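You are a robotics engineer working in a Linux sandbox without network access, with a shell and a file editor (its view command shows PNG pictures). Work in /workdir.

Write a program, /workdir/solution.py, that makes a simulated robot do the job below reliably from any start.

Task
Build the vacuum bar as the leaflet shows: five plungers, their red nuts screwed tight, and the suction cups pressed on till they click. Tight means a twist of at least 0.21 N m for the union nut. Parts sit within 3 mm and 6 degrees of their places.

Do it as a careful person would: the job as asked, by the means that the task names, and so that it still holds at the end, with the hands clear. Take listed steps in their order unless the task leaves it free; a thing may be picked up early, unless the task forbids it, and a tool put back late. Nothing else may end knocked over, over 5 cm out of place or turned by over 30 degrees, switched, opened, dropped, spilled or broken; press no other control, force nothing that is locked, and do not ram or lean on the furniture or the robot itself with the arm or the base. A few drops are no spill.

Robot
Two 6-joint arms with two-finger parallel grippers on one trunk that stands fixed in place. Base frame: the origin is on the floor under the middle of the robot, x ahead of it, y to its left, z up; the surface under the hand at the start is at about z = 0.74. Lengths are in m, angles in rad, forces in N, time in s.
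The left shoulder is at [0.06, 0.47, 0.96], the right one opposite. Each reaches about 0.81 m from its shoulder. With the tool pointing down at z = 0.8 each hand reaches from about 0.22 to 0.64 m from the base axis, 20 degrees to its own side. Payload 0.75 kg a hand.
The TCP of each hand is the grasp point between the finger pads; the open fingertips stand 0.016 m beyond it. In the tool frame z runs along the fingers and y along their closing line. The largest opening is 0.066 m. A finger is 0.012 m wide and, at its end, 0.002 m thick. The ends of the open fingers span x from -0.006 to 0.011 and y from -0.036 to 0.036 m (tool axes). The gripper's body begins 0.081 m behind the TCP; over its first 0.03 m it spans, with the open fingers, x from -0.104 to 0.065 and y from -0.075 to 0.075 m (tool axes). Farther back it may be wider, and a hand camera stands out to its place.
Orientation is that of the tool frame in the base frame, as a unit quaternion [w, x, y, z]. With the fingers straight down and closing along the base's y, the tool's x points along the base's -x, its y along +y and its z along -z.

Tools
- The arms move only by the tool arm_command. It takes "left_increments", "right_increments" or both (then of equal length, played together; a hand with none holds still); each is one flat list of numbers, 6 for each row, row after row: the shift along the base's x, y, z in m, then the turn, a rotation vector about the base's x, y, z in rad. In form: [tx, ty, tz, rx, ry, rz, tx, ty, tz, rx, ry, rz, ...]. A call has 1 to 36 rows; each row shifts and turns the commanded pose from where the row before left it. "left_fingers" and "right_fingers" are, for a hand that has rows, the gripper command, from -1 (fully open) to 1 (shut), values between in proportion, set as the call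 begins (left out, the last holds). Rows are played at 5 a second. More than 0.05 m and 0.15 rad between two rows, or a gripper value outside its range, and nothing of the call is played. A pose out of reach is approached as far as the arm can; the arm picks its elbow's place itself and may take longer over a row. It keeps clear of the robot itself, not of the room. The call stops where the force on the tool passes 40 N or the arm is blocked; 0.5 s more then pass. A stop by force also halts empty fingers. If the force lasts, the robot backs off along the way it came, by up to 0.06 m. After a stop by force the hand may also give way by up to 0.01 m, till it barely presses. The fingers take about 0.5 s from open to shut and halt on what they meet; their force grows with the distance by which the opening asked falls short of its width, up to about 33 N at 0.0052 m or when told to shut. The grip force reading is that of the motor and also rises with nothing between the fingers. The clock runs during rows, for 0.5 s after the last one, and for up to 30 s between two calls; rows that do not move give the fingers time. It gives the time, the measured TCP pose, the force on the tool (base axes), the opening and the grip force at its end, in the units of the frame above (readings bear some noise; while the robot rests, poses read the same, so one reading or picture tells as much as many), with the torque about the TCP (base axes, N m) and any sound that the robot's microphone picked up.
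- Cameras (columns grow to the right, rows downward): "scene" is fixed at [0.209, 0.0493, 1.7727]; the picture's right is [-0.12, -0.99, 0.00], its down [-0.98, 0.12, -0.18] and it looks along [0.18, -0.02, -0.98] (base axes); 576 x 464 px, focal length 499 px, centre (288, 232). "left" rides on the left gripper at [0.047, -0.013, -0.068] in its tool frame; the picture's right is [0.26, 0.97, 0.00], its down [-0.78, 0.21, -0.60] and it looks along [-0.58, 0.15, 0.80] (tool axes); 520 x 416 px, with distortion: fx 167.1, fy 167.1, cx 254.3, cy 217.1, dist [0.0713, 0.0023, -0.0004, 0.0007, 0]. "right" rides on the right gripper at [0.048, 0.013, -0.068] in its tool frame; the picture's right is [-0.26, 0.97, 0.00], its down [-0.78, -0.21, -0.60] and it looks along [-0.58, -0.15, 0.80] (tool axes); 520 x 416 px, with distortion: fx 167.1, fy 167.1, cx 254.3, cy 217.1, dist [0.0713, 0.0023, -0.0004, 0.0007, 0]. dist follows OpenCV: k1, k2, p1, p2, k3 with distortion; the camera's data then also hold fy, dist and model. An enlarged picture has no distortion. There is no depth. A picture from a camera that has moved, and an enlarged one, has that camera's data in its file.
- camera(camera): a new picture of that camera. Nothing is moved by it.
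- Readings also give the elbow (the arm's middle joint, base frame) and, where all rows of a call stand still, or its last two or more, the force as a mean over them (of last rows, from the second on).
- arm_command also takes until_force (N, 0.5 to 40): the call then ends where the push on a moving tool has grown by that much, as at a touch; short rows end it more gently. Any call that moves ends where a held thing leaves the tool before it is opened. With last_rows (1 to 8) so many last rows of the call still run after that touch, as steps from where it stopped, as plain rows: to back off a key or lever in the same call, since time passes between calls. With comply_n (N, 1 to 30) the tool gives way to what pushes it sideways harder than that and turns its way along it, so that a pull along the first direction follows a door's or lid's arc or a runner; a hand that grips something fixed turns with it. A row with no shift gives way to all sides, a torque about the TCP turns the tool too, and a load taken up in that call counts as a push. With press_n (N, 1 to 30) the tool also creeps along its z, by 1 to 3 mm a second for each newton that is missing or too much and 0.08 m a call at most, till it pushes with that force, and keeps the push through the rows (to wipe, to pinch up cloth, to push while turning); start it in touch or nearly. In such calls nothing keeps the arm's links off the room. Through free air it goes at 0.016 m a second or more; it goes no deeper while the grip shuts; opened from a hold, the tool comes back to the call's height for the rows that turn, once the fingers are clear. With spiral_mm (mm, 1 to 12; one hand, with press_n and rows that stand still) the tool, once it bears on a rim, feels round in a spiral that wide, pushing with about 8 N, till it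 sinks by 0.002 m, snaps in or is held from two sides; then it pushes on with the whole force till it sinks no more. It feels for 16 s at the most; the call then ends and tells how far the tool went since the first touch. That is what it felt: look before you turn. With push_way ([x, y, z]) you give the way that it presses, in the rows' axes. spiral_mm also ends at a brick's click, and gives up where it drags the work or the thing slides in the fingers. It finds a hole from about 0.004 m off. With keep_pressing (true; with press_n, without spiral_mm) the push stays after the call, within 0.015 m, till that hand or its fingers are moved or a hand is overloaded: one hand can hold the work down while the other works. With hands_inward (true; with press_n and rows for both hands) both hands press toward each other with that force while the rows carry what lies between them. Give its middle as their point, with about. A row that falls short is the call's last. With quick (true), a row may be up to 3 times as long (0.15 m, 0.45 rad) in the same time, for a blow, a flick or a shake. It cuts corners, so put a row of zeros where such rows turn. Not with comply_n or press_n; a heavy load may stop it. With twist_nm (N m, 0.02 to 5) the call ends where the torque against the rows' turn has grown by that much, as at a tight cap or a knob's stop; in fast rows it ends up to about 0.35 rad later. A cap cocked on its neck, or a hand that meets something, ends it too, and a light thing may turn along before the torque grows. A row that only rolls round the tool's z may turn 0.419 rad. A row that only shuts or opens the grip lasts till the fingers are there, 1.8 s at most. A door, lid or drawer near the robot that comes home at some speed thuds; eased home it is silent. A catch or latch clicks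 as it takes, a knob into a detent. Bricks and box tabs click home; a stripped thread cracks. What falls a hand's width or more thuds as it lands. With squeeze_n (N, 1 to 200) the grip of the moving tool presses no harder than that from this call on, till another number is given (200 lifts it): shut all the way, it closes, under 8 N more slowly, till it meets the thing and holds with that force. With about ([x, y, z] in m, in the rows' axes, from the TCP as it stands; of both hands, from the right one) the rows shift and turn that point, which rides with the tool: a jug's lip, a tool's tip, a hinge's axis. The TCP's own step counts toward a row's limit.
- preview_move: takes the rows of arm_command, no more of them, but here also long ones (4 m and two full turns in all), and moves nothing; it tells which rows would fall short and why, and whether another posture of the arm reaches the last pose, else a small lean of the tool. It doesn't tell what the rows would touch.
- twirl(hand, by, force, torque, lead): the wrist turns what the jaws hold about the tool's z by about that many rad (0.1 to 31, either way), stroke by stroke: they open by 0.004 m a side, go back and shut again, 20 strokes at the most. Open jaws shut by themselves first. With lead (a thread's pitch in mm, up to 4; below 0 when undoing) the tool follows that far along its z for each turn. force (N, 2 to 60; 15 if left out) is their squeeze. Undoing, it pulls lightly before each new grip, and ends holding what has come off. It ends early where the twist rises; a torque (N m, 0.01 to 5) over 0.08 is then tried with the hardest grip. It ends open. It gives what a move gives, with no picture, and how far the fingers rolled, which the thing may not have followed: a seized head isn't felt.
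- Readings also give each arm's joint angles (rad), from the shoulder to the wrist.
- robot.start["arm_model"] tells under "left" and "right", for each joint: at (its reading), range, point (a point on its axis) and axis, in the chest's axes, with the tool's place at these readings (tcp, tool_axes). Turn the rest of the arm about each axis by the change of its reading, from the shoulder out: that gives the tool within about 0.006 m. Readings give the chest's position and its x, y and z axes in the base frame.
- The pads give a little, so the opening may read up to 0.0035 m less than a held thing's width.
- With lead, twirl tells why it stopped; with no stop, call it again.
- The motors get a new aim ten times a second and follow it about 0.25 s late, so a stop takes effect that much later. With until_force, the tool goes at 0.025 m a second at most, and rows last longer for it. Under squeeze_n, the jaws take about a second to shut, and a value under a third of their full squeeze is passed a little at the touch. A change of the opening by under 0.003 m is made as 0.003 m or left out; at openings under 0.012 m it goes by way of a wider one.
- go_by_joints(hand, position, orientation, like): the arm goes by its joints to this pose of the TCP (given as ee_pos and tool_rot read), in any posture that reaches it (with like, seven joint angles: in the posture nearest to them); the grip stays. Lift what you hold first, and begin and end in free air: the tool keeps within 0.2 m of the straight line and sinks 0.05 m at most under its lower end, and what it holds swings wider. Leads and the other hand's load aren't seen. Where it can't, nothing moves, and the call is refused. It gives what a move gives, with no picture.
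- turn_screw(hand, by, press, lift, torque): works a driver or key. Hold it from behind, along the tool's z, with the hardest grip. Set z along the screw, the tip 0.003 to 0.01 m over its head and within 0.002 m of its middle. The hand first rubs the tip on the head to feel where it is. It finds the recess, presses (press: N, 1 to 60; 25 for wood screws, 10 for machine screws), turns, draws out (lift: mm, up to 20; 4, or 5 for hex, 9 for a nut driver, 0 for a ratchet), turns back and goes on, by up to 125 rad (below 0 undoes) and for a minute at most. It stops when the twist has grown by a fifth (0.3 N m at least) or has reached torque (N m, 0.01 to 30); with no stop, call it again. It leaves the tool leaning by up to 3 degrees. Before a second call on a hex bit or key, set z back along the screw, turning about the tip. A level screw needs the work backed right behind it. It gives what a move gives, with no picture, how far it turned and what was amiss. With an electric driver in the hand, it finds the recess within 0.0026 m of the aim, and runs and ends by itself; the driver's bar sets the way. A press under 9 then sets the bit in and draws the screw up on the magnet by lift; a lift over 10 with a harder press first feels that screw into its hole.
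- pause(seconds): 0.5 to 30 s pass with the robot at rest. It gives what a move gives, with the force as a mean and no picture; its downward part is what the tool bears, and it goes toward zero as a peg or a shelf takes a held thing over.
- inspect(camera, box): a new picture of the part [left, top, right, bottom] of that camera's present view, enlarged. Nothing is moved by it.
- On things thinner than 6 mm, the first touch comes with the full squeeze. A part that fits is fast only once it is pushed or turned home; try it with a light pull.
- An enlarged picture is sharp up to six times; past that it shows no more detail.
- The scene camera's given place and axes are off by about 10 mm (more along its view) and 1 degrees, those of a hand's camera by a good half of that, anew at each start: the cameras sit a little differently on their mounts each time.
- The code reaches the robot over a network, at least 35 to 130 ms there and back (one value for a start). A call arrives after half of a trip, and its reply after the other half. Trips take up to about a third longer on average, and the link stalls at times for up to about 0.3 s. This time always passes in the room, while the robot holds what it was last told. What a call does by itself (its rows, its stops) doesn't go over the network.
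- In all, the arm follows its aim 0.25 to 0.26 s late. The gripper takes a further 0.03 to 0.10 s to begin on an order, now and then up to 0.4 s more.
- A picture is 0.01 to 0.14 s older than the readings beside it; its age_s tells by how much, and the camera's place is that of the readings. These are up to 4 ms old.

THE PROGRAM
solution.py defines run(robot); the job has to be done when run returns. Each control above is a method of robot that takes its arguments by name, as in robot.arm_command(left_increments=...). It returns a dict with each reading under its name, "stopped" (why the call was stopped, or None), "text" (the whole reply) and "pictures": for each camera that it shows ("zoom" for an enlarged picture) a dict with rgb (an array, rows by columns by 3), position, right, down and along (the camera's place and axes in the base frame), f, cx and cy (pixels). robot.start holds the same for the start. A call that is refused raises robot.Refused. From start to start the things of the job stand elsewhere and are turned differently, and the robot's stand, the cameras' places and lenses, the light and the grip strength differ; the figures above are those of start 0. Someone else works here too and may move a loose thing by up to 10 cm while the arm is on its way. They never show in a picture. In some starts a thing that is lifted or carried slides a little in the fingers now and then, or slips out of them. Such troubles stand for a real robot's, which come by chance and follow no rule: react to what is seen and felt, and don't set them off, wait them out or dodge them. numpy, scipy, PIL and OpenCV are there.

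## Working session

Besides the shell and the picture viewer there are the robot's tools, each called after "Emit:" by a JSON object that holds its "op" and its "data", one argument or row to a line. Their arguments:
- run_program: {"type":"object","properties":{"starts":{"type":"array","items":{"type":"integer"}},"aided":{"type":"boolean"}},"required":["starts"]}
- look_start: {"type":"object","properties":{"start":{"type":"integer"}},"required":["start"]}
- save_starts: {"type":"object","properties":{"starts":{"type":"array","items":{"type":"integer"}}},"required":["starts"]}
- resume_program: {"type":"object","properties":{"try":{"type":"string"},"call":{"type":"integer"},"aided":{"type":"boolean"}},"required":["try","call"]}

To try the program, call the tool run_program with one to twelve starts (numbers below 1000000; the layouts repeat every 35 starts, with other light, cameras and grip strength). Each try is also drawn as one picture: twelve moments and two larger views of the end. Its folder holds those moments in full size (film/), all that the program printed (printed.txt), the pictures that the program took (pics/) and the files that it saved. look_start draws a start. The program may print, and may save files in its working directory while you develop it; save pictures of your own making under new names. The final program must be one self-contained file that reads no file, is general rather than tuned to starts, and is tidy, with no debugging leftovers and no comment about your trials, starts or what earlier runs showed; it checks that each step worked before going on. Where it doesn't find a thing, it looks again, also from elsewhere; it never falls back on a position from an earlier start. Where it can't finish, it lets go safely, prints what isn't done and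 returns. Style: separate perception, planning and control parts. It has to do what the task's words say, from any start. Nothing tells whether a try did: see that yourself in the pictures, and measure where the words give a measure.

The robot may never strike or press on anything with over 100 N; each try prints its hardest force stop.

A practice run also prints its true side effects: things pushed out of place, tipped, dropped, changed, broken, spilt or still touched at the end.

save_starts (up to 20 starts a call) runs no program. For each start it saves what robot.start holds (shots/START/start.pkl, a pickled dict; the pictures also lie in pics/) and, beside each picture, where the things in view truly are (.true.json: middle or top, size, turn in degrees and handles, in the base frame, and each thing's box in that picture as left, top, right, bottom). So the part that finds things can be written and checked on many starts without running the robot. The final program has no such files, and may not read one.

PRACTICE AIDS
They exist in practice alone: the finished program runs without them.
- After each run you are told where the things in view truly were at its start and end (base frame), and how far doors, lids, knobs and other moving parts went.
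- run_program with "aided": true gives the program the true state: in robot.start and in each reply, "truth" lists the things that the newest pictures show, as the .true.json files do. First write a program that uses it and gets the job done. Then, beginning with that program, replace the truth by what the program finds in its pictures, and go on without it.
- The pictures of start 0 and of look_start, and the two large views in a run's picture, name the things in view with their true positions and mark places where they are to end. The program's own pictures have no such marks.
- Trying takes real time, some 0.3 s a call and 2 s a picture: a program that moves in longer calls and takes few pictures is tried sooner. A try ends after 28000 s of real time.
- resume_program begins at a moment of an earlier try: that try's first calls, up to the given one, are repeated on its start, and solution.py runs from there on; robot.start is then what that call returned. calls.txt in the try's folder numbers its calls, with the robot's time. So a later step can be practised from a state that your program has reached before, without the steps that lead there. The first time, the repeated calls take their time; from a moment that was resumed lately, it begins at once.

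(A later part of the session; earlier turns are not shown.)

```bash
cd /workdir && cat src/a_base.py src/b_view.py src/c_shapes.py src/d_dims.py
```

```text
"""Builds the vacuum bar: five plungers, five union nuts, five suction cups.

Parts of this file: geometry, perception, estimation, planning, control, job.
Lengths are in metres and angles in radians unless a name says otherwise.
"""
import itertools

import cv2
import numpy as np
from scipy.spatial.transform import Rotation

MM = 0.001
DEG = np.pi / 180
X, Y, UP = np.eye(3)
HANDS = ("left", "right")
TABLE_Z = 0.74
MAX_GAP = 66 * MM


# ======================================================================
# Geometry
# ======================================================================

def unit(v):
    v = np.asarray(v, float)
    return v / np.maximum(np.linalg.norm(v, axis=-1, keepdims=True), 1e-12)


def length(v):
    return float(np.linalg.norm(v))


def cross(a, b):
    return np.array([a[1] * b[2] - a[2] * b[1], a[2] * b[0] - a[0] * b[2], a[0] * b[1] - a[1] * b[0]])


def rot(vector):
    """Rotation matrix of a rotation vector."""
    return cv2.Rodrigues(np.asarray(vector, float))[0]


def rotvec(matrix):
    return Rotation.from_matrix(matrix).as_rotvec()


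def rot_between(a, b):
    """The smallest rotation that takes direction a to direction b."""
    axis = cross(a, b)
    return rot(unit(axis) * np.arctan2(length(axis), np.dot(a, b)))


def angle_between(a, b):
    return float(np.arctan2(length(cross(a, b)), np.dot(a, b)))


def wrap(angle):
    return (angle + np.pi) % (2 * np.pi) - np.pi


def heading(azimuth):
    return np.array([np.cos(azimuth), np.sin(azimuth), 0.0])


def across(axis):
    """Two unit vectors at right angles to the axis and to each other."""
    first = unit(cross(axis, np.eye(3)[np.argmin(np.abs(axis))]))
    return first, cross(axis, first)


def axes_of(first, second):
    """Right-handed axes: one along first, one as near to second as can be."""
    third = unit(cross(first, second))
    return np.c_[first, cross(third, first), third]


def about_y(angle):
    c, s = np.cos(angle), np.sin(angle)
    return np.array([[c, 0, s], [0, 1, 0], [-s, 0, c]])


def about_z(angle):
    c, s = np.cos(angle), np.sin(angle)
    return np.array([[c, -s, 0], [s, c, 0], [0, 0, 1]])


class Pose:
    """A rigid placement: position p and axes R (as columns)."""

    def __init__(self, p, R):
        self.p, self.R = np.asarray(p, float), np.asarray(R, float)

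    def __matmul__(self, other):
        return Pose(self.p + self.R @ other.p, self.R @ other.R)

    def inverse(self):
        return Pose(-self.R.T @ self.p, self.R.T)

    def out(self, points):
        """Points given in this frame, in the outer frame."""
        return np.asarray(points) @ self.R.T + self.p

    def into(self, points):
        """Points given in the outer frame, in this frame."""
        return (np.asarray(points) - self.p) @ self.R

    def shifted(self, step):
        return Pose(self.p + step, self.R)

    def turned(self, vector, about):
        turn = rot(vector)
        return Pose(about + turn @ (self.p - about), turn @ self.R)

    def nudged(self, change):
        """Shifted by change[:3] and turned by change[3:], both in its own axes."""
        return self @ Pose(change[:3], rot(change[3:]))

    def step_to(self, other):
        return np.r_[other.p - self.p, rotvec(other.R @ self.R.T)]

    def toward(self, other, share):
        step = self.step_to(other) * share
        return Pose(self.p + step[:3], rot(step[3:]) @ self.R)


# ======================================================================
# Perception: pictures and edges
# ======================================================================

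class View:
    """One picture with its camera. Pixel coordinates are array indices."""

    def __init__(self, picture):
        self.rgb = np.asarray(picture["rgb"], np.uint8)
        self.size = np.array(self.rgb.shape[1::-1])
        self.f = float(picture["f"])
        self.centre = np.array([picture["cx"], picture["cy"]], float) - 0.5
        self.dist = np.asarray(picture.get("dist", np.zeros(5)), float)
        axes = np.array([picture["right"], picture["down"], picture["along"]]).T
        self.read_pose = Pose(picture["position"], Rotation.from_matrix(axes).as_matrix())
        self.smooth = cv2.GaussianBlur(self.rgb.astype(np.float32), (0, 0), 0.9)
        self.tone = 2 * np.sqrt(100 * (self.smooth + 8))  # evens out edges in light and shade

    def project(self, points):
        """Pixels of points that are given in the camera's frame."""
        points = np.asarray(points, float)
        xy = points[..., :2] / np.maximum(points[..., 2:], 1e-4)
        if self.dist.any():
            k1, k2, p1, p2 = self.dist[:4]
            x, y = xy[..., :1], xy[..., 1:]
            r2 = np.minimum(x * x + y * y, 9.0)
            skew = [2 * p1 * x * y + p2 * (r2 + 2 * x * x), p1 * (r2 + 2 * y * y) + 2 * p2 * x * y]
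            xy = xy * (1 + k1 * r2 + k2 * r2 * r2) + np.concatenate(skew, -1)
        return xy * self.f + self.centre

    def ray(self, pixels):
        """Unit rays through pixels, in the camera's frame."""
        xy = (np.asarray(pixels, float) - self.centre) / self.f
        if self.dist.any():
            xy = cv2.undistortPoints(xy.reshape(-1, 1, 2), np.eye(3), self.dist).reshape(xy.shape)
        return unit(np.concatenate([xy, np.ones_like(xy[..., :1])], -1))

    def contains(self, pixels, margin=2):
        return np.all((pixels >= margin) & (pixels <= self.size - 1 - margin), axis=-1)

    @staticmethod
    def sample(image, pixels):
        grid = np.asarray(pixels, np.float32)
        grid = grid.reshape(len(grid), -1, 2)
        values = cv2.remap(image, grid, None, cv2.INTER_LINEAR, borderMode=cv2.BORDER_REPLICATE)
        return values.reshape(np.shape(pixels)[:-1] + image.shape[2:])

    def edges(self, pixels, normals, reach, rising=False):
        """Offset along each normal to the nearest clear edge, and that edge's strength."""
        steps = np.arange(-reach - 1.0, reach + 1.01, 0.5)
        colours = self.sample(self.tone, pixels[:, None] + steps[:, None] * normals[:, None])
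        change = colours[:, 2:] - colours[:, :-2]
        slope = np.maximum(change.sum(-1), 0) / 3 ** 0.5 if rising else np.linalg.norm(change, axis=-1)
        before, here, after = slope[:, :-2], slope[:, 1:-1], slope[:, 2:]
        peaks = (here >= before) & (here > after)
        merit = peaks * np.sqrt(here) * np.exp(-(steps[2:-2] / reach) ** 2)
        best = np.arange(len(pixels)), merit.argmax(1)
        bend = np.minimum(before[best] - 2 * here[best] + after[best], -1e-6)
        offset = steps[2:-2][best[1]] + 0.25 * np.clip((before[best] - after[best]) / bend, -1, 1)
        return offset, here[best] * peaks[best]


def robust_weights(residuals, scale):
    return 1 / (1 + (residuals / scale) ** 2) ** 2


# ======================================================================
# Perception: the round parts and their outlines
# ======================================================================

class Shape:
    """A body of revolution, given as (radius, height) corners in millimetres.

    Rims are the circles (radius, height) that show as edges; flanks are the
    stretches (radius, height, radius, height) that show against the background.
    """
    CELL = 0.1 * MM

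    def __init__(self, name, corners, rims, flanks, mark, spot=0, lying=None):
        self.name = name
        self.rims = np.array(rims, float) * MM
        self.flanks = np.array(flanks, float) * MM
        self.mark = mark * MM  # height of the point that a picture tells best
        self.spot = spot * MM  # height of the middle of its coloured part
        self.lying = lying  # on its side: the axis's angle from upright (degrees), the level of its foot
        corners = np.array(corners, float) * MM
        self.radius, self.height = corners.max(0)
        solid = np.zeros((int(self.height / self.CELL) + 21, int(self.radius / self.CELL) + 21), np.uint8)
        cv2.fillPoly(solid, [np.round(corners / self.CELL + [0, 10]).astype(np.int32)], 1)
        self.solid = cv2.erode(solid, np.ones((7, 7), np.uint8)).astype(bool)

    def on_side(self, azimuth):
        """The axis, and the level of the foot above the table, when it lies toward an azimuth."""
        tilt, level = self.lying
        return np.sin(tilt * DEG) * heading(azimuth) + np.cos(tilt * DEG) * UP, level * MM

    def blocks(self, points, eye):
        """Which points the body hides from the eye (all in the body's frame)."""
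        reach = np.arange(0.4, 60, 0.5)[:, None] * MM
        along = points[:, None] + reach * unit(eye - points)[:, None]
        row = np.clip(np.round(along[..., 2] / self.CELL + 10), 0, self.solid.shape[0] - 1).astype(int)
        column = np.minimum(np.hypot(along[..., 0], along[..., 1]) / self.CELL, self.solid.shape[1] - 1).astype(int)
        return self.solid[row, column].any(1)

    def outline(self, eye, spacing):
        """Points and tangents of the edges that the eye sees, in the body's frame."""
        points, tangents = [], []
        for radius, height in self.rims:
            turn = np.linspace(0, 2 * np.pi, int(2 * np.pi * radius / spacing) + 4, endpoint=False)
            points.append(np.c_[radius * np.cos(turn), radius * np.sin(turn), np.full(len(turn), height)])
            tangents.append(np.c_[-np.sin(turn), np.cos(turn), 0 * turn])
        for r0, z0, r1, z1 in self.flanks:
            grazing = (r0 + (r1 - r0) / (z1 - z0) * (eye[2] - z0)) / max(np.hypot(eye[0], eye[1]), 1e-6)
            if abs(grazing) >= 1:
                continue
            count = int((z1 - z0) * np.hypot(eye[0], eye[1]) / length(eye) / spacing) + 1
            share = (np.arange(count)[:, None] + 0.5) / count
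            for side in (-1, 1):
                outward = heading(np.arctan2(eye[1], eye[0]) + side * np.arccos(grazing))
                low, high = r0 * outward + z0 * UP, r1 * outward + z1 * UP
                points.append(low + share * (high - low))
                tangents.append(np.tile(unit(high - low), (count, 1)))
        points, tangents = np.vstack(points), np.vstack(tangents)
        seen = ~self.blocks(points, eye)
        return points[seen], tangents[seen]


class Body:
    """A shape at a place: the middle of its foot and the direction of its axis."""

    def __init__(self, shape, foot, axis=UP):
        self.shape, self.foot, self.axis = shape, np.asarray(foot, float), unit(axis)

    @classmethod
    def at_mark(cls, shape, mark, axis=UP):
        return cls(shape, mark - shape.mark * unit(axis), axis)

    def point(self, height):
        return self.foot + height * self.axis

    @property
    def mark(self):
        return self.point(self.shape.mark)

    @property
    def frame(self):
        return Pose(self.foot, np.c_[np.transpose(across(self.axis)), self.axis])

    def seen_from(self, pose):
        return Body(self.shape, pose.into(self.foot), self.axis @ pose.R)

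    def placed_by(self, pose):
        return Body(self.shape, pose.out(self.foot), pose.R @ self.axis)

    def hides(self, points):
        """Which points it hides from an eye at the origin."""
        frame = self.frame
        eye, local = frame.into(np.zeros(3)), frame.into(points)
        rays = unit(eye - local)
        skip = np.maximum(np.sum((self.shape.height / 2 * UP - local) * rays, 1) - 30 * MM, 0)
        return self.shape.blocks(local + skip[:, None] * rays, eye)


PLUNGER = Shape(
    "plunger",
    corners=[(0, 0), (5, 0), (6, 0.7), (6, 15.8), (9.1, 16.3), (9.1, 17.8), (8.4, 18.7), (5.5, 18.7), (5.5, 37.7),
             (6.1, 37.7), (6.1, 48.9), (5.3, 50), (3.9, 50), (3.9, 57.1), (3, 58), (0, 58)],
    rims=[(6, 0.7), (9.1, 16.3), (9.1, 17.8), (8.4, 18.7), (6.1, 37.7), (6.1, 48.9), (3.9, 50), (3.9, 57.1), (3, 58)],
    flanks=[(6, 0.7, 6, 15.8), (6.1, 37.7, 6.1, 48.9), (3.9, 50, 3.9, 57.1)], mark=42, spot=54, lying=(95.6, 10.7))
NUT = Shape(
    "nut",
    corners=[(10, 0), (14.7, 0), (14.7, 13.6), (6.3, 13.6), (6.3, 11), (10, 11)],
    rims=[(14.7, 0), (14.7, 13.6), (6.3, 13.6)],
    flanks=[(14.7, 0, 14.7, 13.6)], mark=12, spot=7, lying=(90, 14.7))
CUP = Shape(
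    "cup",
    corners=[(0, 0), (9, 0), (9, 10.7), (13, 12.7), (9.5, 15.2), (13, 17.8), (9.2, 20), (15.1, 24.9), (14.5, 25),
             (3.7, 22.4), (0, 22.4)],
    rims=[(9, 0), (13, 12.7), (13, 17.8), (15.1, 24.9), (3.7, 22.4)],
    flanks=[(9, 0, 9, 10.7), (9.2, 20, 15.1, 24.9)], mark=20, spot=15, lying=(78, 9.5))
SOCKET = Shape(
    "socket",
    corners=[(6.3, 0), (9.5, 0), (9.5, 9.3), (9.7, 9.3), (9.5, 18), (6.3, 18)],
    rims=[(9.5, 0), (9.7, 9.3), (9.5, 18), (6.3, 18)],
    flanks=[(9.5, 0, 9.5, 9.3), (9.7, 9.3, 9.7, 17)], mark=16)

BAR_TOP = 48 * MM  # above the table
SOCKET_PITCH = 70 * MM
```

```bash
cd /workdir && cat src/e_fit.py src/f_detect.py
```

```text
class Outline:
    """The edges of a body (given in the camera's frame) as they fall in a view."""

    def __init__(self, view, body, hidden=None):
        frame = body.frame
        self.pixel_size = length(body.mark) / view.f
        points, tangents = body.shape.outline(frame.into(np.zeros(3)), max(1.5 * self.pixel_size, 0.7 * MM))
        points = frame.out(points)
        pixels = view.project(points)
        along = unit(view.project(points + 1e-4 * tangents @ frame.R.T) - pixels)
        keep = view.contains(pixels) & (points[:, 2] > 0.01)
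        if hidden is not None:
            keep &= ~hidden(points)
        self.share = keep.mean()
        self.points, self.pixels = points[keep], pixels[keep]
        self.normals = np.c_[along[:, 1], -along[:, 0]][keep]


class Fit:
    """A body fitted in the camera's frame, with the share of its outline that found an edge."""

    def __init__(self, view, body, score, share, information):
        self.body, self.score, self.share, self.information = body, score, share, information
        x, y, z = body.mark
        self.sighting = np.array([x / z, y / z, np.log(z)])
        sideways = np.hypot(0.25 / view.f, 0.15 * MM / z) / max(score * share / 0.5, 0.3)
        self.spread = np.array([sideways, sideways, 0.015 + sideways * z / 0.01])


def edge_response(view, pixels, normals, shifts, blur):
    """Mean strength of well-directed edges under an outline, for each of some shifts."""
    low = np.maximum(pixels.min(0) + shifts.min(0) - 4, 0).astype(int)
    high = np.minimum(pixels.max(0) + shifts.max(0) + 5, view.size).astype(int)
    patch = cv2.GaussianBlur(view.tone[low[1]:high[1], low[0]:high[0]], (0, 0), blur)
    gx, gy = (cv2.Sobel(patch, cv2.CV_32F, *order) * (1 + blur) / 8 for order in ((1, 0), (0, 1)))
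    xx, yy, xy = (gx * gx).sum(-1), (gy * gy).sum(-1), (gx * gy).sum(-1)
    field = np.dstack([xx - yy, 2 * xy]) / (xx + yy + 12.0 ** 2)[..., None]
    doubled = np.c_[normals[:, 0] ** 2 - normals[:, 1] ** 2, 2 * normals[:, 0] * normals[:, 1]]
    values = view.sample(field, pixels[None] + shifts[:, None] - low)
    return np.einsum("spk,pk->s", values, doubled) / len(pixels)


def search_body(view, body, reach, depth_reach=0.0, hidden=None):
    """Moves a body across and along the line of sight to where its outline best meets edges.

    Returns how well it does so, and the body.
    """
    best, depth = (-np.inf, body), length(body.mark)
    steps = min(int(depth_reach / depth / 0.03), 5)
    for scale in 1 + 0.03 * np.arange(-steps, steps + 1):
        mark = body.mark * scale
        outline = Outline(view, Body.at_mark(body.shape, mark, body.axis), hidden)
        if len(outline.points) < 12:
            continue
        stride = max(1.0, 0.45 * MM / outline.pixel_size)
        count = min(int(reach / outline.pixel_size / stride) + 1, 36)
        shifts = np.mgrid[-count:count + 1, -count:count + 1].reshape(2, -1).T * stride
        shifts = shifts[np.hypot(*shifts.T) <= count * stride]
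        thin = slice(None, None, len(outline.points) // 120 + 1)
        response = edge_response(view, outline.pixels[thin], outline.normals[thin], shifts, 0.6 * stride)
        if response.max() > best[0]:
            ray = view.ray(view.project(mark) + shifts[response.argmax()])
            best = response.max(), Body.at_mark(body.shape, ray * mark[2] / ray[2], body.axis)
    return best


def fit_body(view, body, depth_spread, lean_spread=0.0, hidden=None, first_reach=0.9 * MM):
    """Draws a body's outline onto the edges of a view. None if too little of it shows."""
    shape, mark, axis = body.shape, body.mark, body.axis
    sight = unit(mark)
    prior = np.zeros((6, 6))
    prior[:3, :3] = np.outer(sight, sight) / depth_spread ** 2 + np.eye(3) / 0.02 ** 2
    prior[3:, 3:] = np.eye(3) / max(lean_spread, 1e-5) ** 2
    for reach in np.r_[np.geomspace(first_reach, 0.35 * MM, 5), 0.35 * MM]:
        outline = Outline(view, Body.at_mark(shape, mark, axis), hidden)
        if len(outline.points) < 12:
            return None
        reach = max(reach / outline.pixel_size, 1.5)
        offset, strength = view.edges(outline.pixels, outline.normals, reach)
        pull = np.stack([np.sum((view.project(outline.points + 1e-5 * way) - outline.pixels) * outline.normals, 1)
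                         for way in np.eye(3)], 1) / 1e-5
        slopes = np.c_[pull, np.cross(outline.points - mark, pull)]
        trust = strength ** 2 / (strength ** 2 + 5.0 ** 2)
        gone = np.r_[mark - body.mark, rotvec(rot_between(body.axis, axis))]
        step = np.zeros(6)
        for scale in (1.5, 0.8, 0.6):
            weights = trust * robust_weights(offset - slopes @ step, scale * reach) / (0.8 * reach) ** 2
            information = slopes.T * weights @ slopes
            step = np.linalg.solve(information + prior, slopes.T @ (weights * offset) - prior @ gone)
        mark, axis = mark + step[:3], rot(step[3:]) @ axis
    score = np.mean(trust * robust_weights(offset - slopes @ step, 0.7 * reach))
    return Fit(view, Body.at_mark(shape, mark, axis), float(score), outline.share, information)


def locate(view, guesses, reach, depth_spread, lean_spread=0.0, hidden=None):
    """The best fit that grows from any of some guesses, or None."""
    found = sorted((search_body(view, guess, reach, depth_spread, hidden) for guess in guesses), key=lambda f: -f[0])
    fits = [fit_body(view, body, depth_spread, lean_spread, hidden) for _, body in found[:3]]
    return max((fit for fit in fits if fit), key=lambda fit: fit.score, default=None)


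def finger_corners(gap, side, back=35):
    """Corners of a finger's last stretch (back millimetres long) in the tool's frame."""
    corners = [(x, side * (y + gap / 2 / MM), 16 - depth)
               for depth in (0, back)
               for x in (-1.86 - 0.345 * depth, 8.01 + 0.204 * depth)
               for y in (0.03 + 0.092 * depth, 1.59 + 0.432 * depth)]
    return np.array(corners) * MM


def finger_shadow(mount, gap):
    """A test for the points (camera's frame) that lie behind the fingers."""
    hulls = []
    for side in (-1, 1):
        corners = mount.into(finger_corners(gap, side, back=55))
        flat = corners[:, :2] / corners[:, 2:]
        hulls.append(flat[cv2.convexHull(flat.astype(np.float32), returnPoints=False).ravel()])

    def hidden(points):
        flat = points[:, :2] / np.maximum(points[:, 2:], 1e-4)
        result = np.zeros(len(points), bool)
        for hull in hulls:
            along = unit(np.roll(hull, -1, 0) - hull)
            outside = (flat[:, None] - hull) * np.c_[along[:, 1], -along[:, 0]]
            result |= outside.sum(-1).max(1) < 0.006
        return result

    return hidden


def finger_outline(mount, gap):
    """Points and tangents along the outline of both fingertips, in the tool's frame."""
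    points, tangents = [], []
    for side in (-1, 1):
        corners = finger_corners(gap, side)
        seen = mount.into(corners)
        hull = cv2.convexHull((seen[:, :2] / seen[:, 2:]).astype(np.float32), returnPoints=False).ravel()
        for first, second in zip(hull, np.roll(hull, -1)):
            if min(first, second) < 4:
                edge = corners[second] - corners[first]
                count = int(np.sqrt(length(edge) / MM) * 2.2)
                points += [corners[first] + edge * (k + 0.7) / (count + 0.4) for k in range(count)]
                tangents += [unit(edge)] * count
    return np.array(points), np.array(tangents)


def fit_mount(shots, nominal, change):
    """The camera's true place on the hand, from (view, opening) pairs that show the fingers.

    Returns a score, the change from the nominal mount and its information matrix.
    """
    prior = np.diag(1 / np.r_[[7 * MM] * 3, [0.5 * DEG] * 3] ** 2)
    widest = min(view.f for view, _ in shots)
    for reach in (0.16, 0.12, 0.08, 0.05, 0.03, 0.02, 0.012, 0.008, 0.005, 0.005, 0.005):
        information, pull, scores = np.zeros((6, 6)), np.zeros(6), []
        mount = nominal.nudged(change)
        for view, gap in shots:
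            if reach > 0.04 and view.f > widest:
                continue
            points, tangents = finger_outline(mount, gap)
            pixels = view.project(mount.into(points))
            along = unit(view.project(mount.into(points + 1e-4 * tangents)) - pixels)
            normals = np.c_[along[:, 1], -along[:, 0]]
            span = max(reach * view.f, 1.5)
            offset, strength = view.edges(pixels, normals, span, rising=True)
            dark = view.sample(view.smooth, pixels + (offset[:, None] - 2.5) * normals).max(-1) < 95
            inside = view.contains(pixels, 3)
            weights = inside * dark * (strength > 6) * robust_weights(offset, 0.8 * span)
            slopes = np.stack([np.sum((view.project(nominal.nudged(change + 1e-5 * way).into(points)) - pixels)
                                      * normals, 1) for way in np.eye(6)], 1) / 1e-5
            information += slopes.T * weights @ slopes / (0.3 * span) ** 2
            pull += slopes.T @ (weights * offset) / (0.3 * span) ** 2
            scores.append(weights.sum() / max(inside.sum(), 1))
        change = change + np.linalg.solve(information + prior, pull - prior @ change)
    return min(scores), change, information


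# ======================================================================
# Perception: finding things by their colours
# ======================================================================

TABLE_COLOUR = np.array([112.0, 137.0, 117.0])
BAR_TABS = np.array([[along, side, 8] for along in (-151, 151) for side in (-33, 33)]) * MM


def white_balance(view):
    """Gains that give the table, as this camera sees it, its usual colour."""
    r, g, b = np.moveaxis(view.smooth, -1, 0)
    greenish = (g > 1.04 * r) & (g > 1.02 * b) & (g * g > 1.25 * r * b) & (g > 50)
    return TABLE_COLOUR / np.median(view.smooth[greenish], 0) if greenish.mean() > 0.02 else np.ones(3)


class Colours:
    """Masks of the colours that matter in a view."""

    def __init__(self, view, gains):
        r, g, b = np.moveaxis(view.smooth * gains + 4, -1, 0).astype(np.float32)
        self.red = (r > 1.8 * g) & (r > 1.8 * b) & (g < 1.4 * b) & (r > 40)
        self.blue = (b > 2.1 * r) & (b > 1.35 * g) & (b > 50)
        self.orange = (r > 1.4 * g) & (g > 1.7 * b) & (r > 60)
        self.table = (g > 1.11 * r) & (g < 1.5 * r) & (g > 1.06 * b) & (g < 1.35 * b) & (g > 50)
        self.grey = (np.max([r, g, b], 0) < 1.17 * np.min([r, g, b], 0)) & (g > 70) & ~self.table
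        self.yellow = (np.minimum(r, g) - b) / (g + 20)
        by_orange = cv2.dilate(cv2.erode(np.uint8(self.orange), np.ones((3, 3))), np.ones((9, 9))) > 0
        self.brassy = (r < 1.42 * g) & (r > 0.93 * g) & ~by_orange

    def brass(self, width):
        """Yellow specks that are narrower than `width` pixels."""
        disc = cv2.getStructuringElement(cv2.MORPH_ELLIPSE, (int(width) | 1,) * 2)
        speck = cv2.morphologyEx(self.yellow, cv2.MORPH_TOPHAT, disc)
        return self.brassy & (self.yellow > 0.13) & (speck > 0.13)


def on_level(camera, rays, z):
    """Where rays of a camera meet a level plane; those that miss it end far away."""
    rays = rays @ camera.R.T
    return camera.p + rays * (camera.p[2] - z) / np.maximum(-rays[..., 2:], 1e-3)


def spots(view, camera, mask, z, narrowest, widest):
    """The middles of the blobs that, taken to be at height z, have a fitting width."""
    found = []
    for contour in cv2.findContours(mask.astype(np.uint8), cv2.RETR_LIST, cv2.CHAIN_APPROX_NONE)[0]:
        if cv2.contourArea(contour, oriented=True) > 0:
            continue
        corners = contour + np.array([[-0.5, 0], [0.5, 0], [0, -0.5], [0, 0.5]])
        rays = view.ray(cv2.convexHull(corners.reshape(-1, 2).astype(np.float32))[:, 0])
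        facing = axes_of(unit(rays.mean(0)), X)
        flat = rays @ facing
        middle, sides, _ = cv2.minAreaRect((flat[:, 1:] / flat[:, :1]).astype(np.float32))
        point = on_level(camera, facing @ np.r_[1, middle], z)
        distance = length(point - camera.p)
        if narrowest < max(sides) * distance < widest and distance < 0.6:
            found.append(point)
    return found


def share_in(view, camera, mask, points):
    """The share of some points (on the last axis but one) that fall on a mask."""
    seen = camera.into(points)
    pixels = view.project(seen)
    columns, rows = np.moveaxis(np.clip(np.round(pixels), 0, view.size - 1).astype(int), -1, 0)
    return np.mean(mask[rows, columns] & view.contains(pixels, 0) & (seen[..., 2] > 0.01), -1)


def find_leads(view, camera, colours, table_z):
    """Where there seem to be parts on the table: (shape, a point in it)."""
    ring = np.array([heading(turn) for turn in np.arange(16) * np.pi / 8]) * 32 * MM
    brass = colours.brass(view.f * 18 * MM / (camera.p[2] - table_z))
    leads = []
    for shape, mask, widths in ((NUT, colours.red, (20, 62)), (CUP, colours.blue, (20, 68)), (PLUNGER, brass, (4, 16))):
        for point in spots(view, camera, mask, table_z + shape.spot, *np.multiply(widths, MM)):
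            if share_in(view, camera, colours.table, point * [1, 1, 0] + table_z * UP + ring) > 0.2:
                leads.append((shape, point))
    return leads


def find_bar(view, camera, colours, table_z):
    """The bar's (x, y, yaw) by its orange feet and grey top, roughly. None if it doesn't show."""
    tabs = (BAR_TABS[:, None] + np.array([[0, 0, 0], [9, 0, 0], [-9, 0, 0], [0, 7, 0], [0, -7, 0]]) * MM)
    top = np.array([[x, y, BAR_TOP / MM] for x in range(-170, 171, 17) for y in (-14, 14)]) * MM
    yaws = np.arange(0, 360, 1.0) * DEG
    turns = np.array([about_z(yaw) for yaw in yaws])
    best = 0.8, None
    for spot, tab in itertools.product(spots(view, camera, colours.orange, table_z + 8 * MM, 15 * MM, 45 * MM),
                                       BAR_TABS[:2]):
        middles = spot - turns @ tab
        feet, band = (np.einsum("nij,pj->npi", turns, points.reshape(-1, 3)) + middles[:, None]
                      for points in (tabs, top))
        score = (share_in(view, camera, colours.orange, feet) + share_in(view, camera, colours.grey, band)
                 - 3 * share_in(view, camera, colours.table, band))
        score = np.convolve(np.r_[score[-1], score, score[0]], [0.25, 0.5, 0.25], "valid")
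        if score.max() > best[0]:
            best = score.max(), np.r_[middles[score.argmax(), :2], yaws[score.argmax()] % np.pi]
    return best[1]


def resting(shape, camera, point, table_z, poses):
    """The bodies, one for each (axis, level) pose, whose coloured spot a camera would see at a point."""
    ray = unit(camera.into(point))
    return [Body(shape, on_level(camera, ray, table_z + level + shape.spot * axis[2]) - shape.spot * axis, axis)
            for axis, level in poses]
```

```bash
cd /workdir && cat src/g_arm.py src/h_world.py src/i_eye.py
```

```text
# ======================================================================
# Estimation: the arms and the world
# ======================================================================

class Arm:
    """The kinematics of one arm. The left arm's angles are mirrored, so both share the formulas."""
    JOINTS = [0, 1, 3, 4, 5, 6]

    def __init__(self, start, name):
        model = start["arm_model"][name]
        _, shoulder, elbow, _, wrist, _ = np.array(model["point"])[self.JOINTS]
        self.shoulder = shoulder + start["chest position"]
        self.upper, self.fore = length(elbow - shoulder), length(wrist - elbow)
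        self.hand = length(model["tcp"] - wrist)
        self.bend = np.arctan2(np.dot(cross(UP, elbow - shoulder), model["axis"][1]),
                               elbow[2] - shoulder[2]) - model["at"][1]
        self.mirror = np.array([-1, 1, 1, -1, 1, -1]) if name == "left" else np.ones(6)
        self.limits = np.array(model["range"])[self.JOINTS]
        self.reach = self.upper + self.fore
        tool = Pose(np.add(model["tcp"], start["chest position"]),
                    Rotation.from_matrix(np.transpose(model["tool_axes"])).as_matrix())
        self.wide_view = View(start["pictures"][name])
        self.mount = tool.inverse() @ self.wide_view.read_pose

    def chain(self, angles):
        """The tool's pose, and a point on each joint's axis with that axis."""
        swing = about_z(angles[0])
        elbow = self.shoulder + self.upper * swing @ about_y(angles[1] + self.bend)[:, 2]
        forearm = swing @ about_y(angles[1] + angles[2]) @ about_z(angles[3])
        wrist = elbow + self.fore * forearm[:, 2]
        tool = forearm @ about_y(angles[4]) @ about_z(angles[5])
        points = np.array([self.shoulder, self.shoulder, elbow, wrist, wrist, wrist])
        axes = np.array([UP, swing[:, 1], swing[:, 1], forearm[:, 2], forearm[:, 1], tool[:, 2]])
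        return Pose(wrist + self.hand * tool[:, 2], tool), points, axes

    def pose(self, angles):
        return self.chain(angles)[0]

    def stretch(self, pose):
        """From the shoulder to the wrist."""
        return pose.p - self.hand * pose.R[:, 2] - self.shoulder

    def angles(self, pose):
        """Joint angles for a pose; for one out of reach, those of the stretched arm."""
        stretch = self.stretch(pose)
        span = np.clip(length(stretch), 0.05, self.reach - 1e-4)
        at_shoulder = np.arccos((span ** 2 + self.upper ** 2 - self.fore ** 2) / (2 * span * self.upper))
        at_wrist = np.arccos((span ** 2 + self.fore ** 2 - self.upper ** 2) / (2 * span * self.fore))
        swing, slope = np.arctan2(stretch[1], stretch[0]), angle_between(UP, stretch)
        lift = slope - at_shoulder - self.bend
        hand = (about_z(swing) @ about_y(slope + at_wrist)).T @ pose.R
        return np.array([swing, lift, slope + at_wrist - lift, np.arctan2(hand[1, 2], hand[0, 2]),
                         np.arccos(np.clip(hand[2, 2], -1, 1)), np.arctan2(hand[2, 1], -hand[2, 0])])

    def load(self, angles):
        """Roughly the torque with which the arm's weight bears on each joint."""
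        tool, points, axes = self.chain(angles)
        centres = np.array([points[1:3].mean(0), points[2:4].mean(0), points[3], tool.out([-0.015, 0, -0.11])])
        weights = np.array([8, 6, 3, 7]) * (np.arange(6)[:, None] <= [1, 2, 3, 5])
        return np.einsum("jm,jmk,jk->j", weights, np.cross(UP, centres - points[:, None]), axes)


class Part:
    """A part whose place is kept in the world's estimate. Its foot lies `level` above the table."""

    def __init__(self, shape, slots, axis, level):
        self.shape, self.slots, self.axis, self.level = shape, slots, axis, level

    def body(self, state):
        x, y, table = state[self.slots]
        return Body(self.shape, [x, y, table + self.level], self.axis)


class Socket:
    """One of the bar's five sockets."""
    shape = SOCKET

    def __init__(self, slots, number):
        self.slots, self.number = slots, number
        self.stack = []  # (shape, level above the bar) of what has been fitted to it

    def body(self, state):
        x, y, yaw, table = state[self.slots]
        return Body(SOCKET, [x, y, table + BAR_TOP] + (self.number - 2) * SOCKET_PITCH * heading(yaw))


class World:
    """A Kalman filter over the errors of the arms and cameras and the places of the things.

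    Each arm has joint offsets, sag under its own weight, a camera that sits a little
    off its mount, and the rounding of its readings, which is drawn anew with each move.
    """
    OFFSET, SAG, MOUNT, ROUNDING = (np.arange(6) + 6 * k for k in range(4))
    GATE = 20  # squared deviations beyond which a sighting is not of the thing expected

    def __init__(self, arms):
        self.arms = arms
        self.state, self.cover = np.zeros(0), np.zeros((0, 0))
        spread = np.r_[np.array([1.3, 0.9, 0.9, 2.5, 2.2, 3.5]) * DEG, np.array([0, 1, 2, 8, 8, 0.1]) * 1e-3,
                       [7 * MM] * 3, [0.5 * DEG] * 3, [0.6e-3] * 6]
        self.slots = {name: self.extend(np.zeros(24), spread) for name in arms}
        self.table = self.extend([TABLE_Z], [1 * MM])[0]
        self.bar = self.extend([0.5, 0, np.pi / 2], [1, 1, 1])
        self.bar_known = False
        self.loose = []
        self.sockets = [Socket(np.r_[self.bar, self.table], number) for number in range(5)]

    def extend(self, values, spread):
        slots = len(self.state) + np.arange(len(values))
        self.state, self.cover = np.r_[self.state, values], np.pad(self.cover, (0, len(values)))
        self.reset(slots, values, spread)
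        return slots

    def reset(self, slots, values, spread):
        """Forgets all that was known of some quantities, and starts them afresh."""
        self.state[slots] = values
        self.cover[slots, :] = self.cover[:, slots] = 0
        self.loosen(slots, spread)

    def loosen(self, slots, spread):
        self.cover[slots, slots] += np.square(spread)

    def add_part(self, body, spread=0.05):
        slots = np.r_[self.extend(body.foot[:2], [spread] * 2), self.table]
        return Part(body.shape, slots, body.axis, body.foot[2] - self.table_z)

    @property
    def table_z(self):
        return self.state[self.table]

    def body(self, thing):
        return thing.body(self.state)

    def stack(self, socket):
        """The bodies that have been fitted to a socket."""
        foot = self.body(socket).foot
        return [Body(shape, foot + level * UP) for shape, level in socket.stack]

    def bodies(self):
        """All round things: the loose parts, the sockets and what is on them."""
        fixed = [body for socket in self.sockets for body in [self.body(socket)] + self.stack(socket)]
        return [self.body(part) for part in self.loose] + fixed * self.bar_known

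    def note_move(self, name, travel):
        self.reset(self.slots[name][self.ROUNDING], 0, np.full(6, 0.6e-3))
        self.loosen(self.slots[name][self.OFFSET], 0.4e-3 * np.sqrt(np.abs(travel)))

    def joint_errors(self, name, angles):
        """How far the joints truly stand from their readings."""
        own = self.state[self.slots[name]]
        return own[self.OFFSET] + own[self.SAG] * self.arms[name].load(angles) + own[self.ROUNDING]

    def mount(self, name):
        return self.arms[name].mount.nudged(self.state[self.slots[name][self.MOUNT]])

    def tool(self, name, angles):
        return self.arms[name].pose(angles + self.joint_errors(name, angles))

    def camera(self, name, angles):
        return self.tool(name, angles) @ self.mount(name)

    def predict(self, name, angles, things):
        """Where a camera should see the marks of some things, and how that depends on the state.

        A sighting is (x / z, y / z, log z) in the camera's frame.
        """
        arm, own = self.arms[name], self.slots[name]
        tool, points, axes = arm.chain(angles + self.joint_errors(name, angles))
        camera, load = tool @ self.mount(name), arm.load(angles)
        sightings, slopes = [], []
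        for thing in things:
            mark = self.body(thing).mark
            x, y, z = seen = camera.into(mark)
            z = max(z, 0.01)
            moves = np.zeros((len(self.state), 3))
            by_joint = np.cross(mark - points, axes) @ camera.R
            moves[own] = np.r_[by_joint, by_joint * load[:, None], -np.eye(3), np.cross(seen, np.eye(3)), by_joint]
            for slot in thing.slots:
                nudged = self.state.copy()
                nudged[slot] += 1e-5
                moves[slot] = (thing.body(nudged).mark - mark) @ camera.R / 1e-5
            sightings.append([x / z, y / z, np.log(z)])
            slopes.append(np.array([[1, 0, -x / z], [0, 1, -y / z], [0, 0, 1]]) @ moves.T / z)
        return np.ravel(sightings), np.vstack(slopes)

    def doubt(self, name, angles, thing):
        """How far across the line of sight a thing may be from where it is expected (one deviation)."""
        sighting, slopes = self.predict(name, angles, [thing])
        return np.exp(sighting[2]) * np.sqrt(np.linalg.eigvalsh(slopes[:2] @ self.cover @ slopes[:2].T)[-1])

    def match(self, name, angles, things, fits):
        """The largest set of (thing, fit) pairs that agree with the estimate and with each other."""
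        if not things or not fits:
            return []
        sightings, slopes = self.predict(name, angles, things)
        slopes = slopes[np.arange(len(slopes)) % 3 < 2]
        seen = np.array([fit.sighting[:2] for fit in fits])
        noise = 4 * np.mean([fit.spread[0] for fit in fits]) ** 2 * np.eye(2)
        alike = np.array([[thing.shape is fit.body.shape for fit in fits] for thing in things])

        def surprises(expected, cover):
            own = np.einsum("iaib->iab", cover.reshape(len(things), 2, -1, 2)) + noise
            gaps = seen - expected[:, None]
            return np.where(alike, np.einsum("ija,iab,ijb->ij", gaps, np.linalg.inv(own), gaps), np.inf)

        def grow(i, j, expected, cover):
            pairs, cost, table = [], 0, surprises(expected, cover)
            while table[i, j] < self.GATE:
                pairs, cost, rows = pairs + [(i, j)], cost + table[i, j] - self.GATE, slice(2 * i, 2 * i + 2)
                gain = cover[:, rows] @ np.linalg.inv(cover[rows, rows] + noise)
                expected = expected + (gain @ (seen[j] - expected[i])).reshape(-1, 2)
                cover = cover - gain @ cover[rows]
                table = surprises(expected, cover)
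                for taken_thing, taken_fit in pairs:
                    table[taken_thing] = table[:, taken_fit] = np.inf
                i, j = np.unravel_index(table.argmin(), table.shape)
            return cost, pairs

        start = sightings.reshape(-1, 3)[:, :2], slopes @ self.cover @ slopes.T
        _, best = min([grow(i, j, *start) for i, j in np.argwhere(surprises(*start) < self.GATE)], default=(0, []))
        return [(things[i], fits[j]) for i, j in best]

    def update(self, name, angles, pairs):
        """Takes in the (thing, fit) pairs of one picture."""
        if not pairs:
            return
        things, fits = zip(*pairs)
        seen = np.concatenate([fit.sighting for fit in fits])
        noise = np.diag(np.concatenate([fit.spread for fit in fits]) ** 2)
        before = self.state
        for _ in range(3):
            expected, slopes = self.predict(name, angles, things)
            gain = np.linalg.solve(slopes @ self.cover @ slopes.T + noise, slopes @ self.cover).T
            self.state = before + gain @ (seen - expected + slopes @ (self.state - before))
        self.shrink(gain, slopes, noise)

    def take_mount(self, name, change, information):
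        """Takes in a measurement of a camera's place on its hand."""
        slots = self.slots[name][self.MOUNT]
        slopes, noise = np.eye(len(self.state))[slots], np.linalg.inv(information)
        gain = np.linalg.solve(slopes @ self.cover @ slopes.T + noise, slopes @ self.cover).T
        self.state = self.state + gain @ (change - self.state[slots])
        self.shrink(gain, slopes, noise)

    def shrink(self, gain, slopes, noise):
        keep = np.eye(len(self.state)) - gain @ slopes
        self.cover = keep @ self.cover @ keep.T + gain @ noise @ gain.T


class Eye:
    """Looks through one hand's camera, and tells the world what it sees."""
    GOOD = 0.45  # the score from which a fit is believed

    def __init__(self, robot, world, hand):
        self.robot, self.world, self.hand = robot, world, hand
        self.lens = hand.arm.wide_view
        self.gains = white_balance(self.lens)

    def wide(self):
        return View(self.robot.camera(camera=self.hand.name)["pictures"][self.hand.name])

    def zoom(self, points, margin):
        """An enlarged picture of some points (camera's frame) and a margin round them."""
        points = np.asarray(points)
        pixels = self.lens.project(np.vstack([points + margin * way for way in (X, Y, -X, -Y)]))
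        low, high, size = pixels.min(0), pixels.max(0), self.lens.size
        half = size / 2 * np.clip(np.max((high - low) / size), 1 / 6, 0.7)
        middle = np.clip((low + high) / 2, half, size - half)
        box = [int(round(value)) for value in np.r_[middle - half, middle + half]]
        return View(self.robot.inspect(camera=self.hand.name, box=box)["pictures"]["zoom"])

    def screen(self, bodies=()):
        """A test for the points behind the fingers or some bodies (all in the camera's frame)."""
        fingers = finger_shadow(self.world.mount(self.hand.name), self.hand.gap)
        return lambda points: np.any([fingers(points)] + [body.hides(points) for body in bodies], axis=0)

    def believable(self, fit, share=0.5):
        return fit is not None and fit.score > self.GOOD and fit.share > share

    def tell(self, pairs):
        self.world.update(self.hand.name, self.hand.angles, pairs)

    def calibrate(self):
        """Measures the camera's place on the hand by the fingers, at two openings."""
        shots, nominal = [], self.hand.arm.mount
        for gap in (20 * MM, MAX_GAP):
            self.hand.grip(gap, rest=3)
            tips = nominal.into(np.vstack([finger_corners(self.hand.gap, side, back=20) for side in (-1, 1)]))
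            shots += [(self.wide(), self.hand.gap), (self.zoom(tips, 14 * MM), self.hand.gap)]
        score, change, information = max((fit_mount(shots, nominal, np.r_[0, 0, depth, 0, 0, 0])
                                          for depth in (-12 * MM, 0, 12 * MM)), key=lambda fit: fit[0])
        if score > 0.5:
            self.world.take_mount(self.hand.name, change, information / 4)
        return score > 0.5

    def sight_bar(self, view):
        """Finds the bar in a wide view and measures its sockets."""
        world, camera = self.world, self.hand.camera
        rough = find_bar(view, camera, Colours(view, self.gains), world.table_z)
        if rough is None:
            return False
        state = world.state.copy()
        state[world.bar] = rough
        fits = [locate(view, [socket.body(state).seen_from(camera)], 14 * MM, 5 * MM, hidden=self.screen())
                for socket in world.sockets]
        pairs = [pair for pair in zip(world.sockets, fits) if self.believable(pair[1], 0.7)]
        if len(pairs) < 2:
            return False
        if not world.bar_known:
            world.reset(world.bar, rough, [0.05, 0.05, 0.2])
        world.bar_known = True
        self.tell(world.match(self.hand.name, self.hand.angles, *map(list, zip(*pairs))))
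        return True

    def scan(self, view):
        """Measures the known things in a wide view, and takes a closer look at any new ones."""
        world, camera, hidden = self.world, self.hand.camera, self.screen()
        leads = find_leads(view, camera, Colours(view, self.gains), world.table_z)
        guesses = [resting(shape, camera, point, world.table_z, [(UP, 0)])[0]
                   for shape, point in leads if shape is not PLUNGER]
        guesses += [world.body(socket) for socket in world.sockets if world.bar_known and not socket.stack]
        fits = [locate(view, [guess.seen_from(camera)], (12 if guess.shape is SOCKET else 4) * MM, 5 * MM,
                       hidden=hidden) for guess in guesses]
        fits = [fit for fit in fits if self.believable(fit, 0.8)]
        self.tell(world.match(self.hand.name, self.hand.angles, world.loose + world.sockets, fits))
        for fit in fits:
            if fit.body.shape is not SOCKET and not self.explained(fit.body.shape, fit.body.point(fit.body.shape.spot)):
                self.adopt(fit)
        for shape, point in leads:
            if not self.explained(shape, camera.into(point)):
                self.examine(shape, camera.into(point))

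    def explained(self, shape, point):
        """Whether a spot of colour (camera's frame) belongs to a known thing."""
        camera = self.hand.camera
        known = [camera.into(body.point(shape.spot)) for body in self.world.bodies() if body.shape is shape]
        return any(length(cross(unit(point), other)) < 0.018 for other in known)

    def examine(self, shape, point):
        """Enlarges a spot of colour (camera's frame), and adopts the part if it is one, however it lies."""
        camera, table_z = self.hand.camera, self.world.table_z
        view, hidden = self.zoom([point], 55 * MM if shape is PLUNGER else 32 * MM), self.screen()
        ends = [(UP, 0)] + [(-UP, shape.height)] * (shape is not PLUNGER)
        sides = [shape.on_side(azimuth) for azimuth in np.arange(0, 360, 10) * DEG]
        fits = []
        for poses, lean in ((ends, 0.0), (sides, 3 * DEG)):
            guesses = [body.seen_from(camera) for body in resting(shape, camera, camera.out(point), table_z, poses)]
            fits.append(locate(view, guesses, 4 * MM, 4 * MM, lean, hidden))
        fits = [fit for fit in fits if self.believable(fit)]
        if fits:
            self.adopt(max(fits, key=lambda fit: fit.score))

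    def adopt(self, fit):
        """Enters a part that lies on the table into the world."""
        shape, camera = fit.body.shape, self.hand.camera
        axis = camera.R @ fit.body.axis
        if abs(axis[2]) > 0.7:
            axis, level = (UP, 0) if axis[2] > 0 else (-UP, shape.height)
        else:
            axis, level = shape.on_side(np.arctan2(axis[1], axis[0]))
        mark = on_level(camera, fit.body.mark, self.world.table_z + level + shape.mark * axis[2])
        part = self.world.add_part(Body.at_mark(shape, mark, axis))
        self.tell([(part, fit)])
        self.world.loose.append(part)

    def close_up(self, guess, reach, depth_spread, lean_spread=0.0, blockers=(), view=None):
        """Fits a body (camera's frame) in an enlarged picture."""
        view = view or self.zoom([guess.foot, guess.point(guess.shape.height)], guess.shape.radius + reach)
        return locate(view, [guess], reach, depth_spread, lean_spread, self.screen(blockers))

    def in_hand(self):
        """What the fingers hold, in the camera's frame."""
        return [self.hand.held.seen_from(self.world.mount(self.hand.name))] if self.hand.held else []

    def sight(self, thing, blockers=(), share=0.4):
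        """Measures a known thing closely. False if it isn't where it should be."""
        world, camera = self.world, self.hand.camera
        guess = world.body(thing).seen_from(camera)
        reach = np.clip(3 * world.doubt(self.hand.name, self.hand.angles, thing), 3 * MM, 12 * MM)
        blockers = self.in_hand() + [body.seen_from(camera) for body in blockers]
        fit = self.close_up(guess, reach, 2 * MM, blockers=blockers)
        if not self.believable(fit, share):
            return False
        self.tell([(thing, fit)])
        return True

    def sight_held(self):
        """Measures how the held part sits in the fingers. False if it isn't seen there."""
        fit = self.close_up(self.in_hand()[0], 4 * MM, 1.5 * MM, 3 * DEG)
        if not self.believable(fit, 0.25):
            return False
        self.hand.held = fit.body.placed_by(self.world.mount(self.hand.name))
        return True
```

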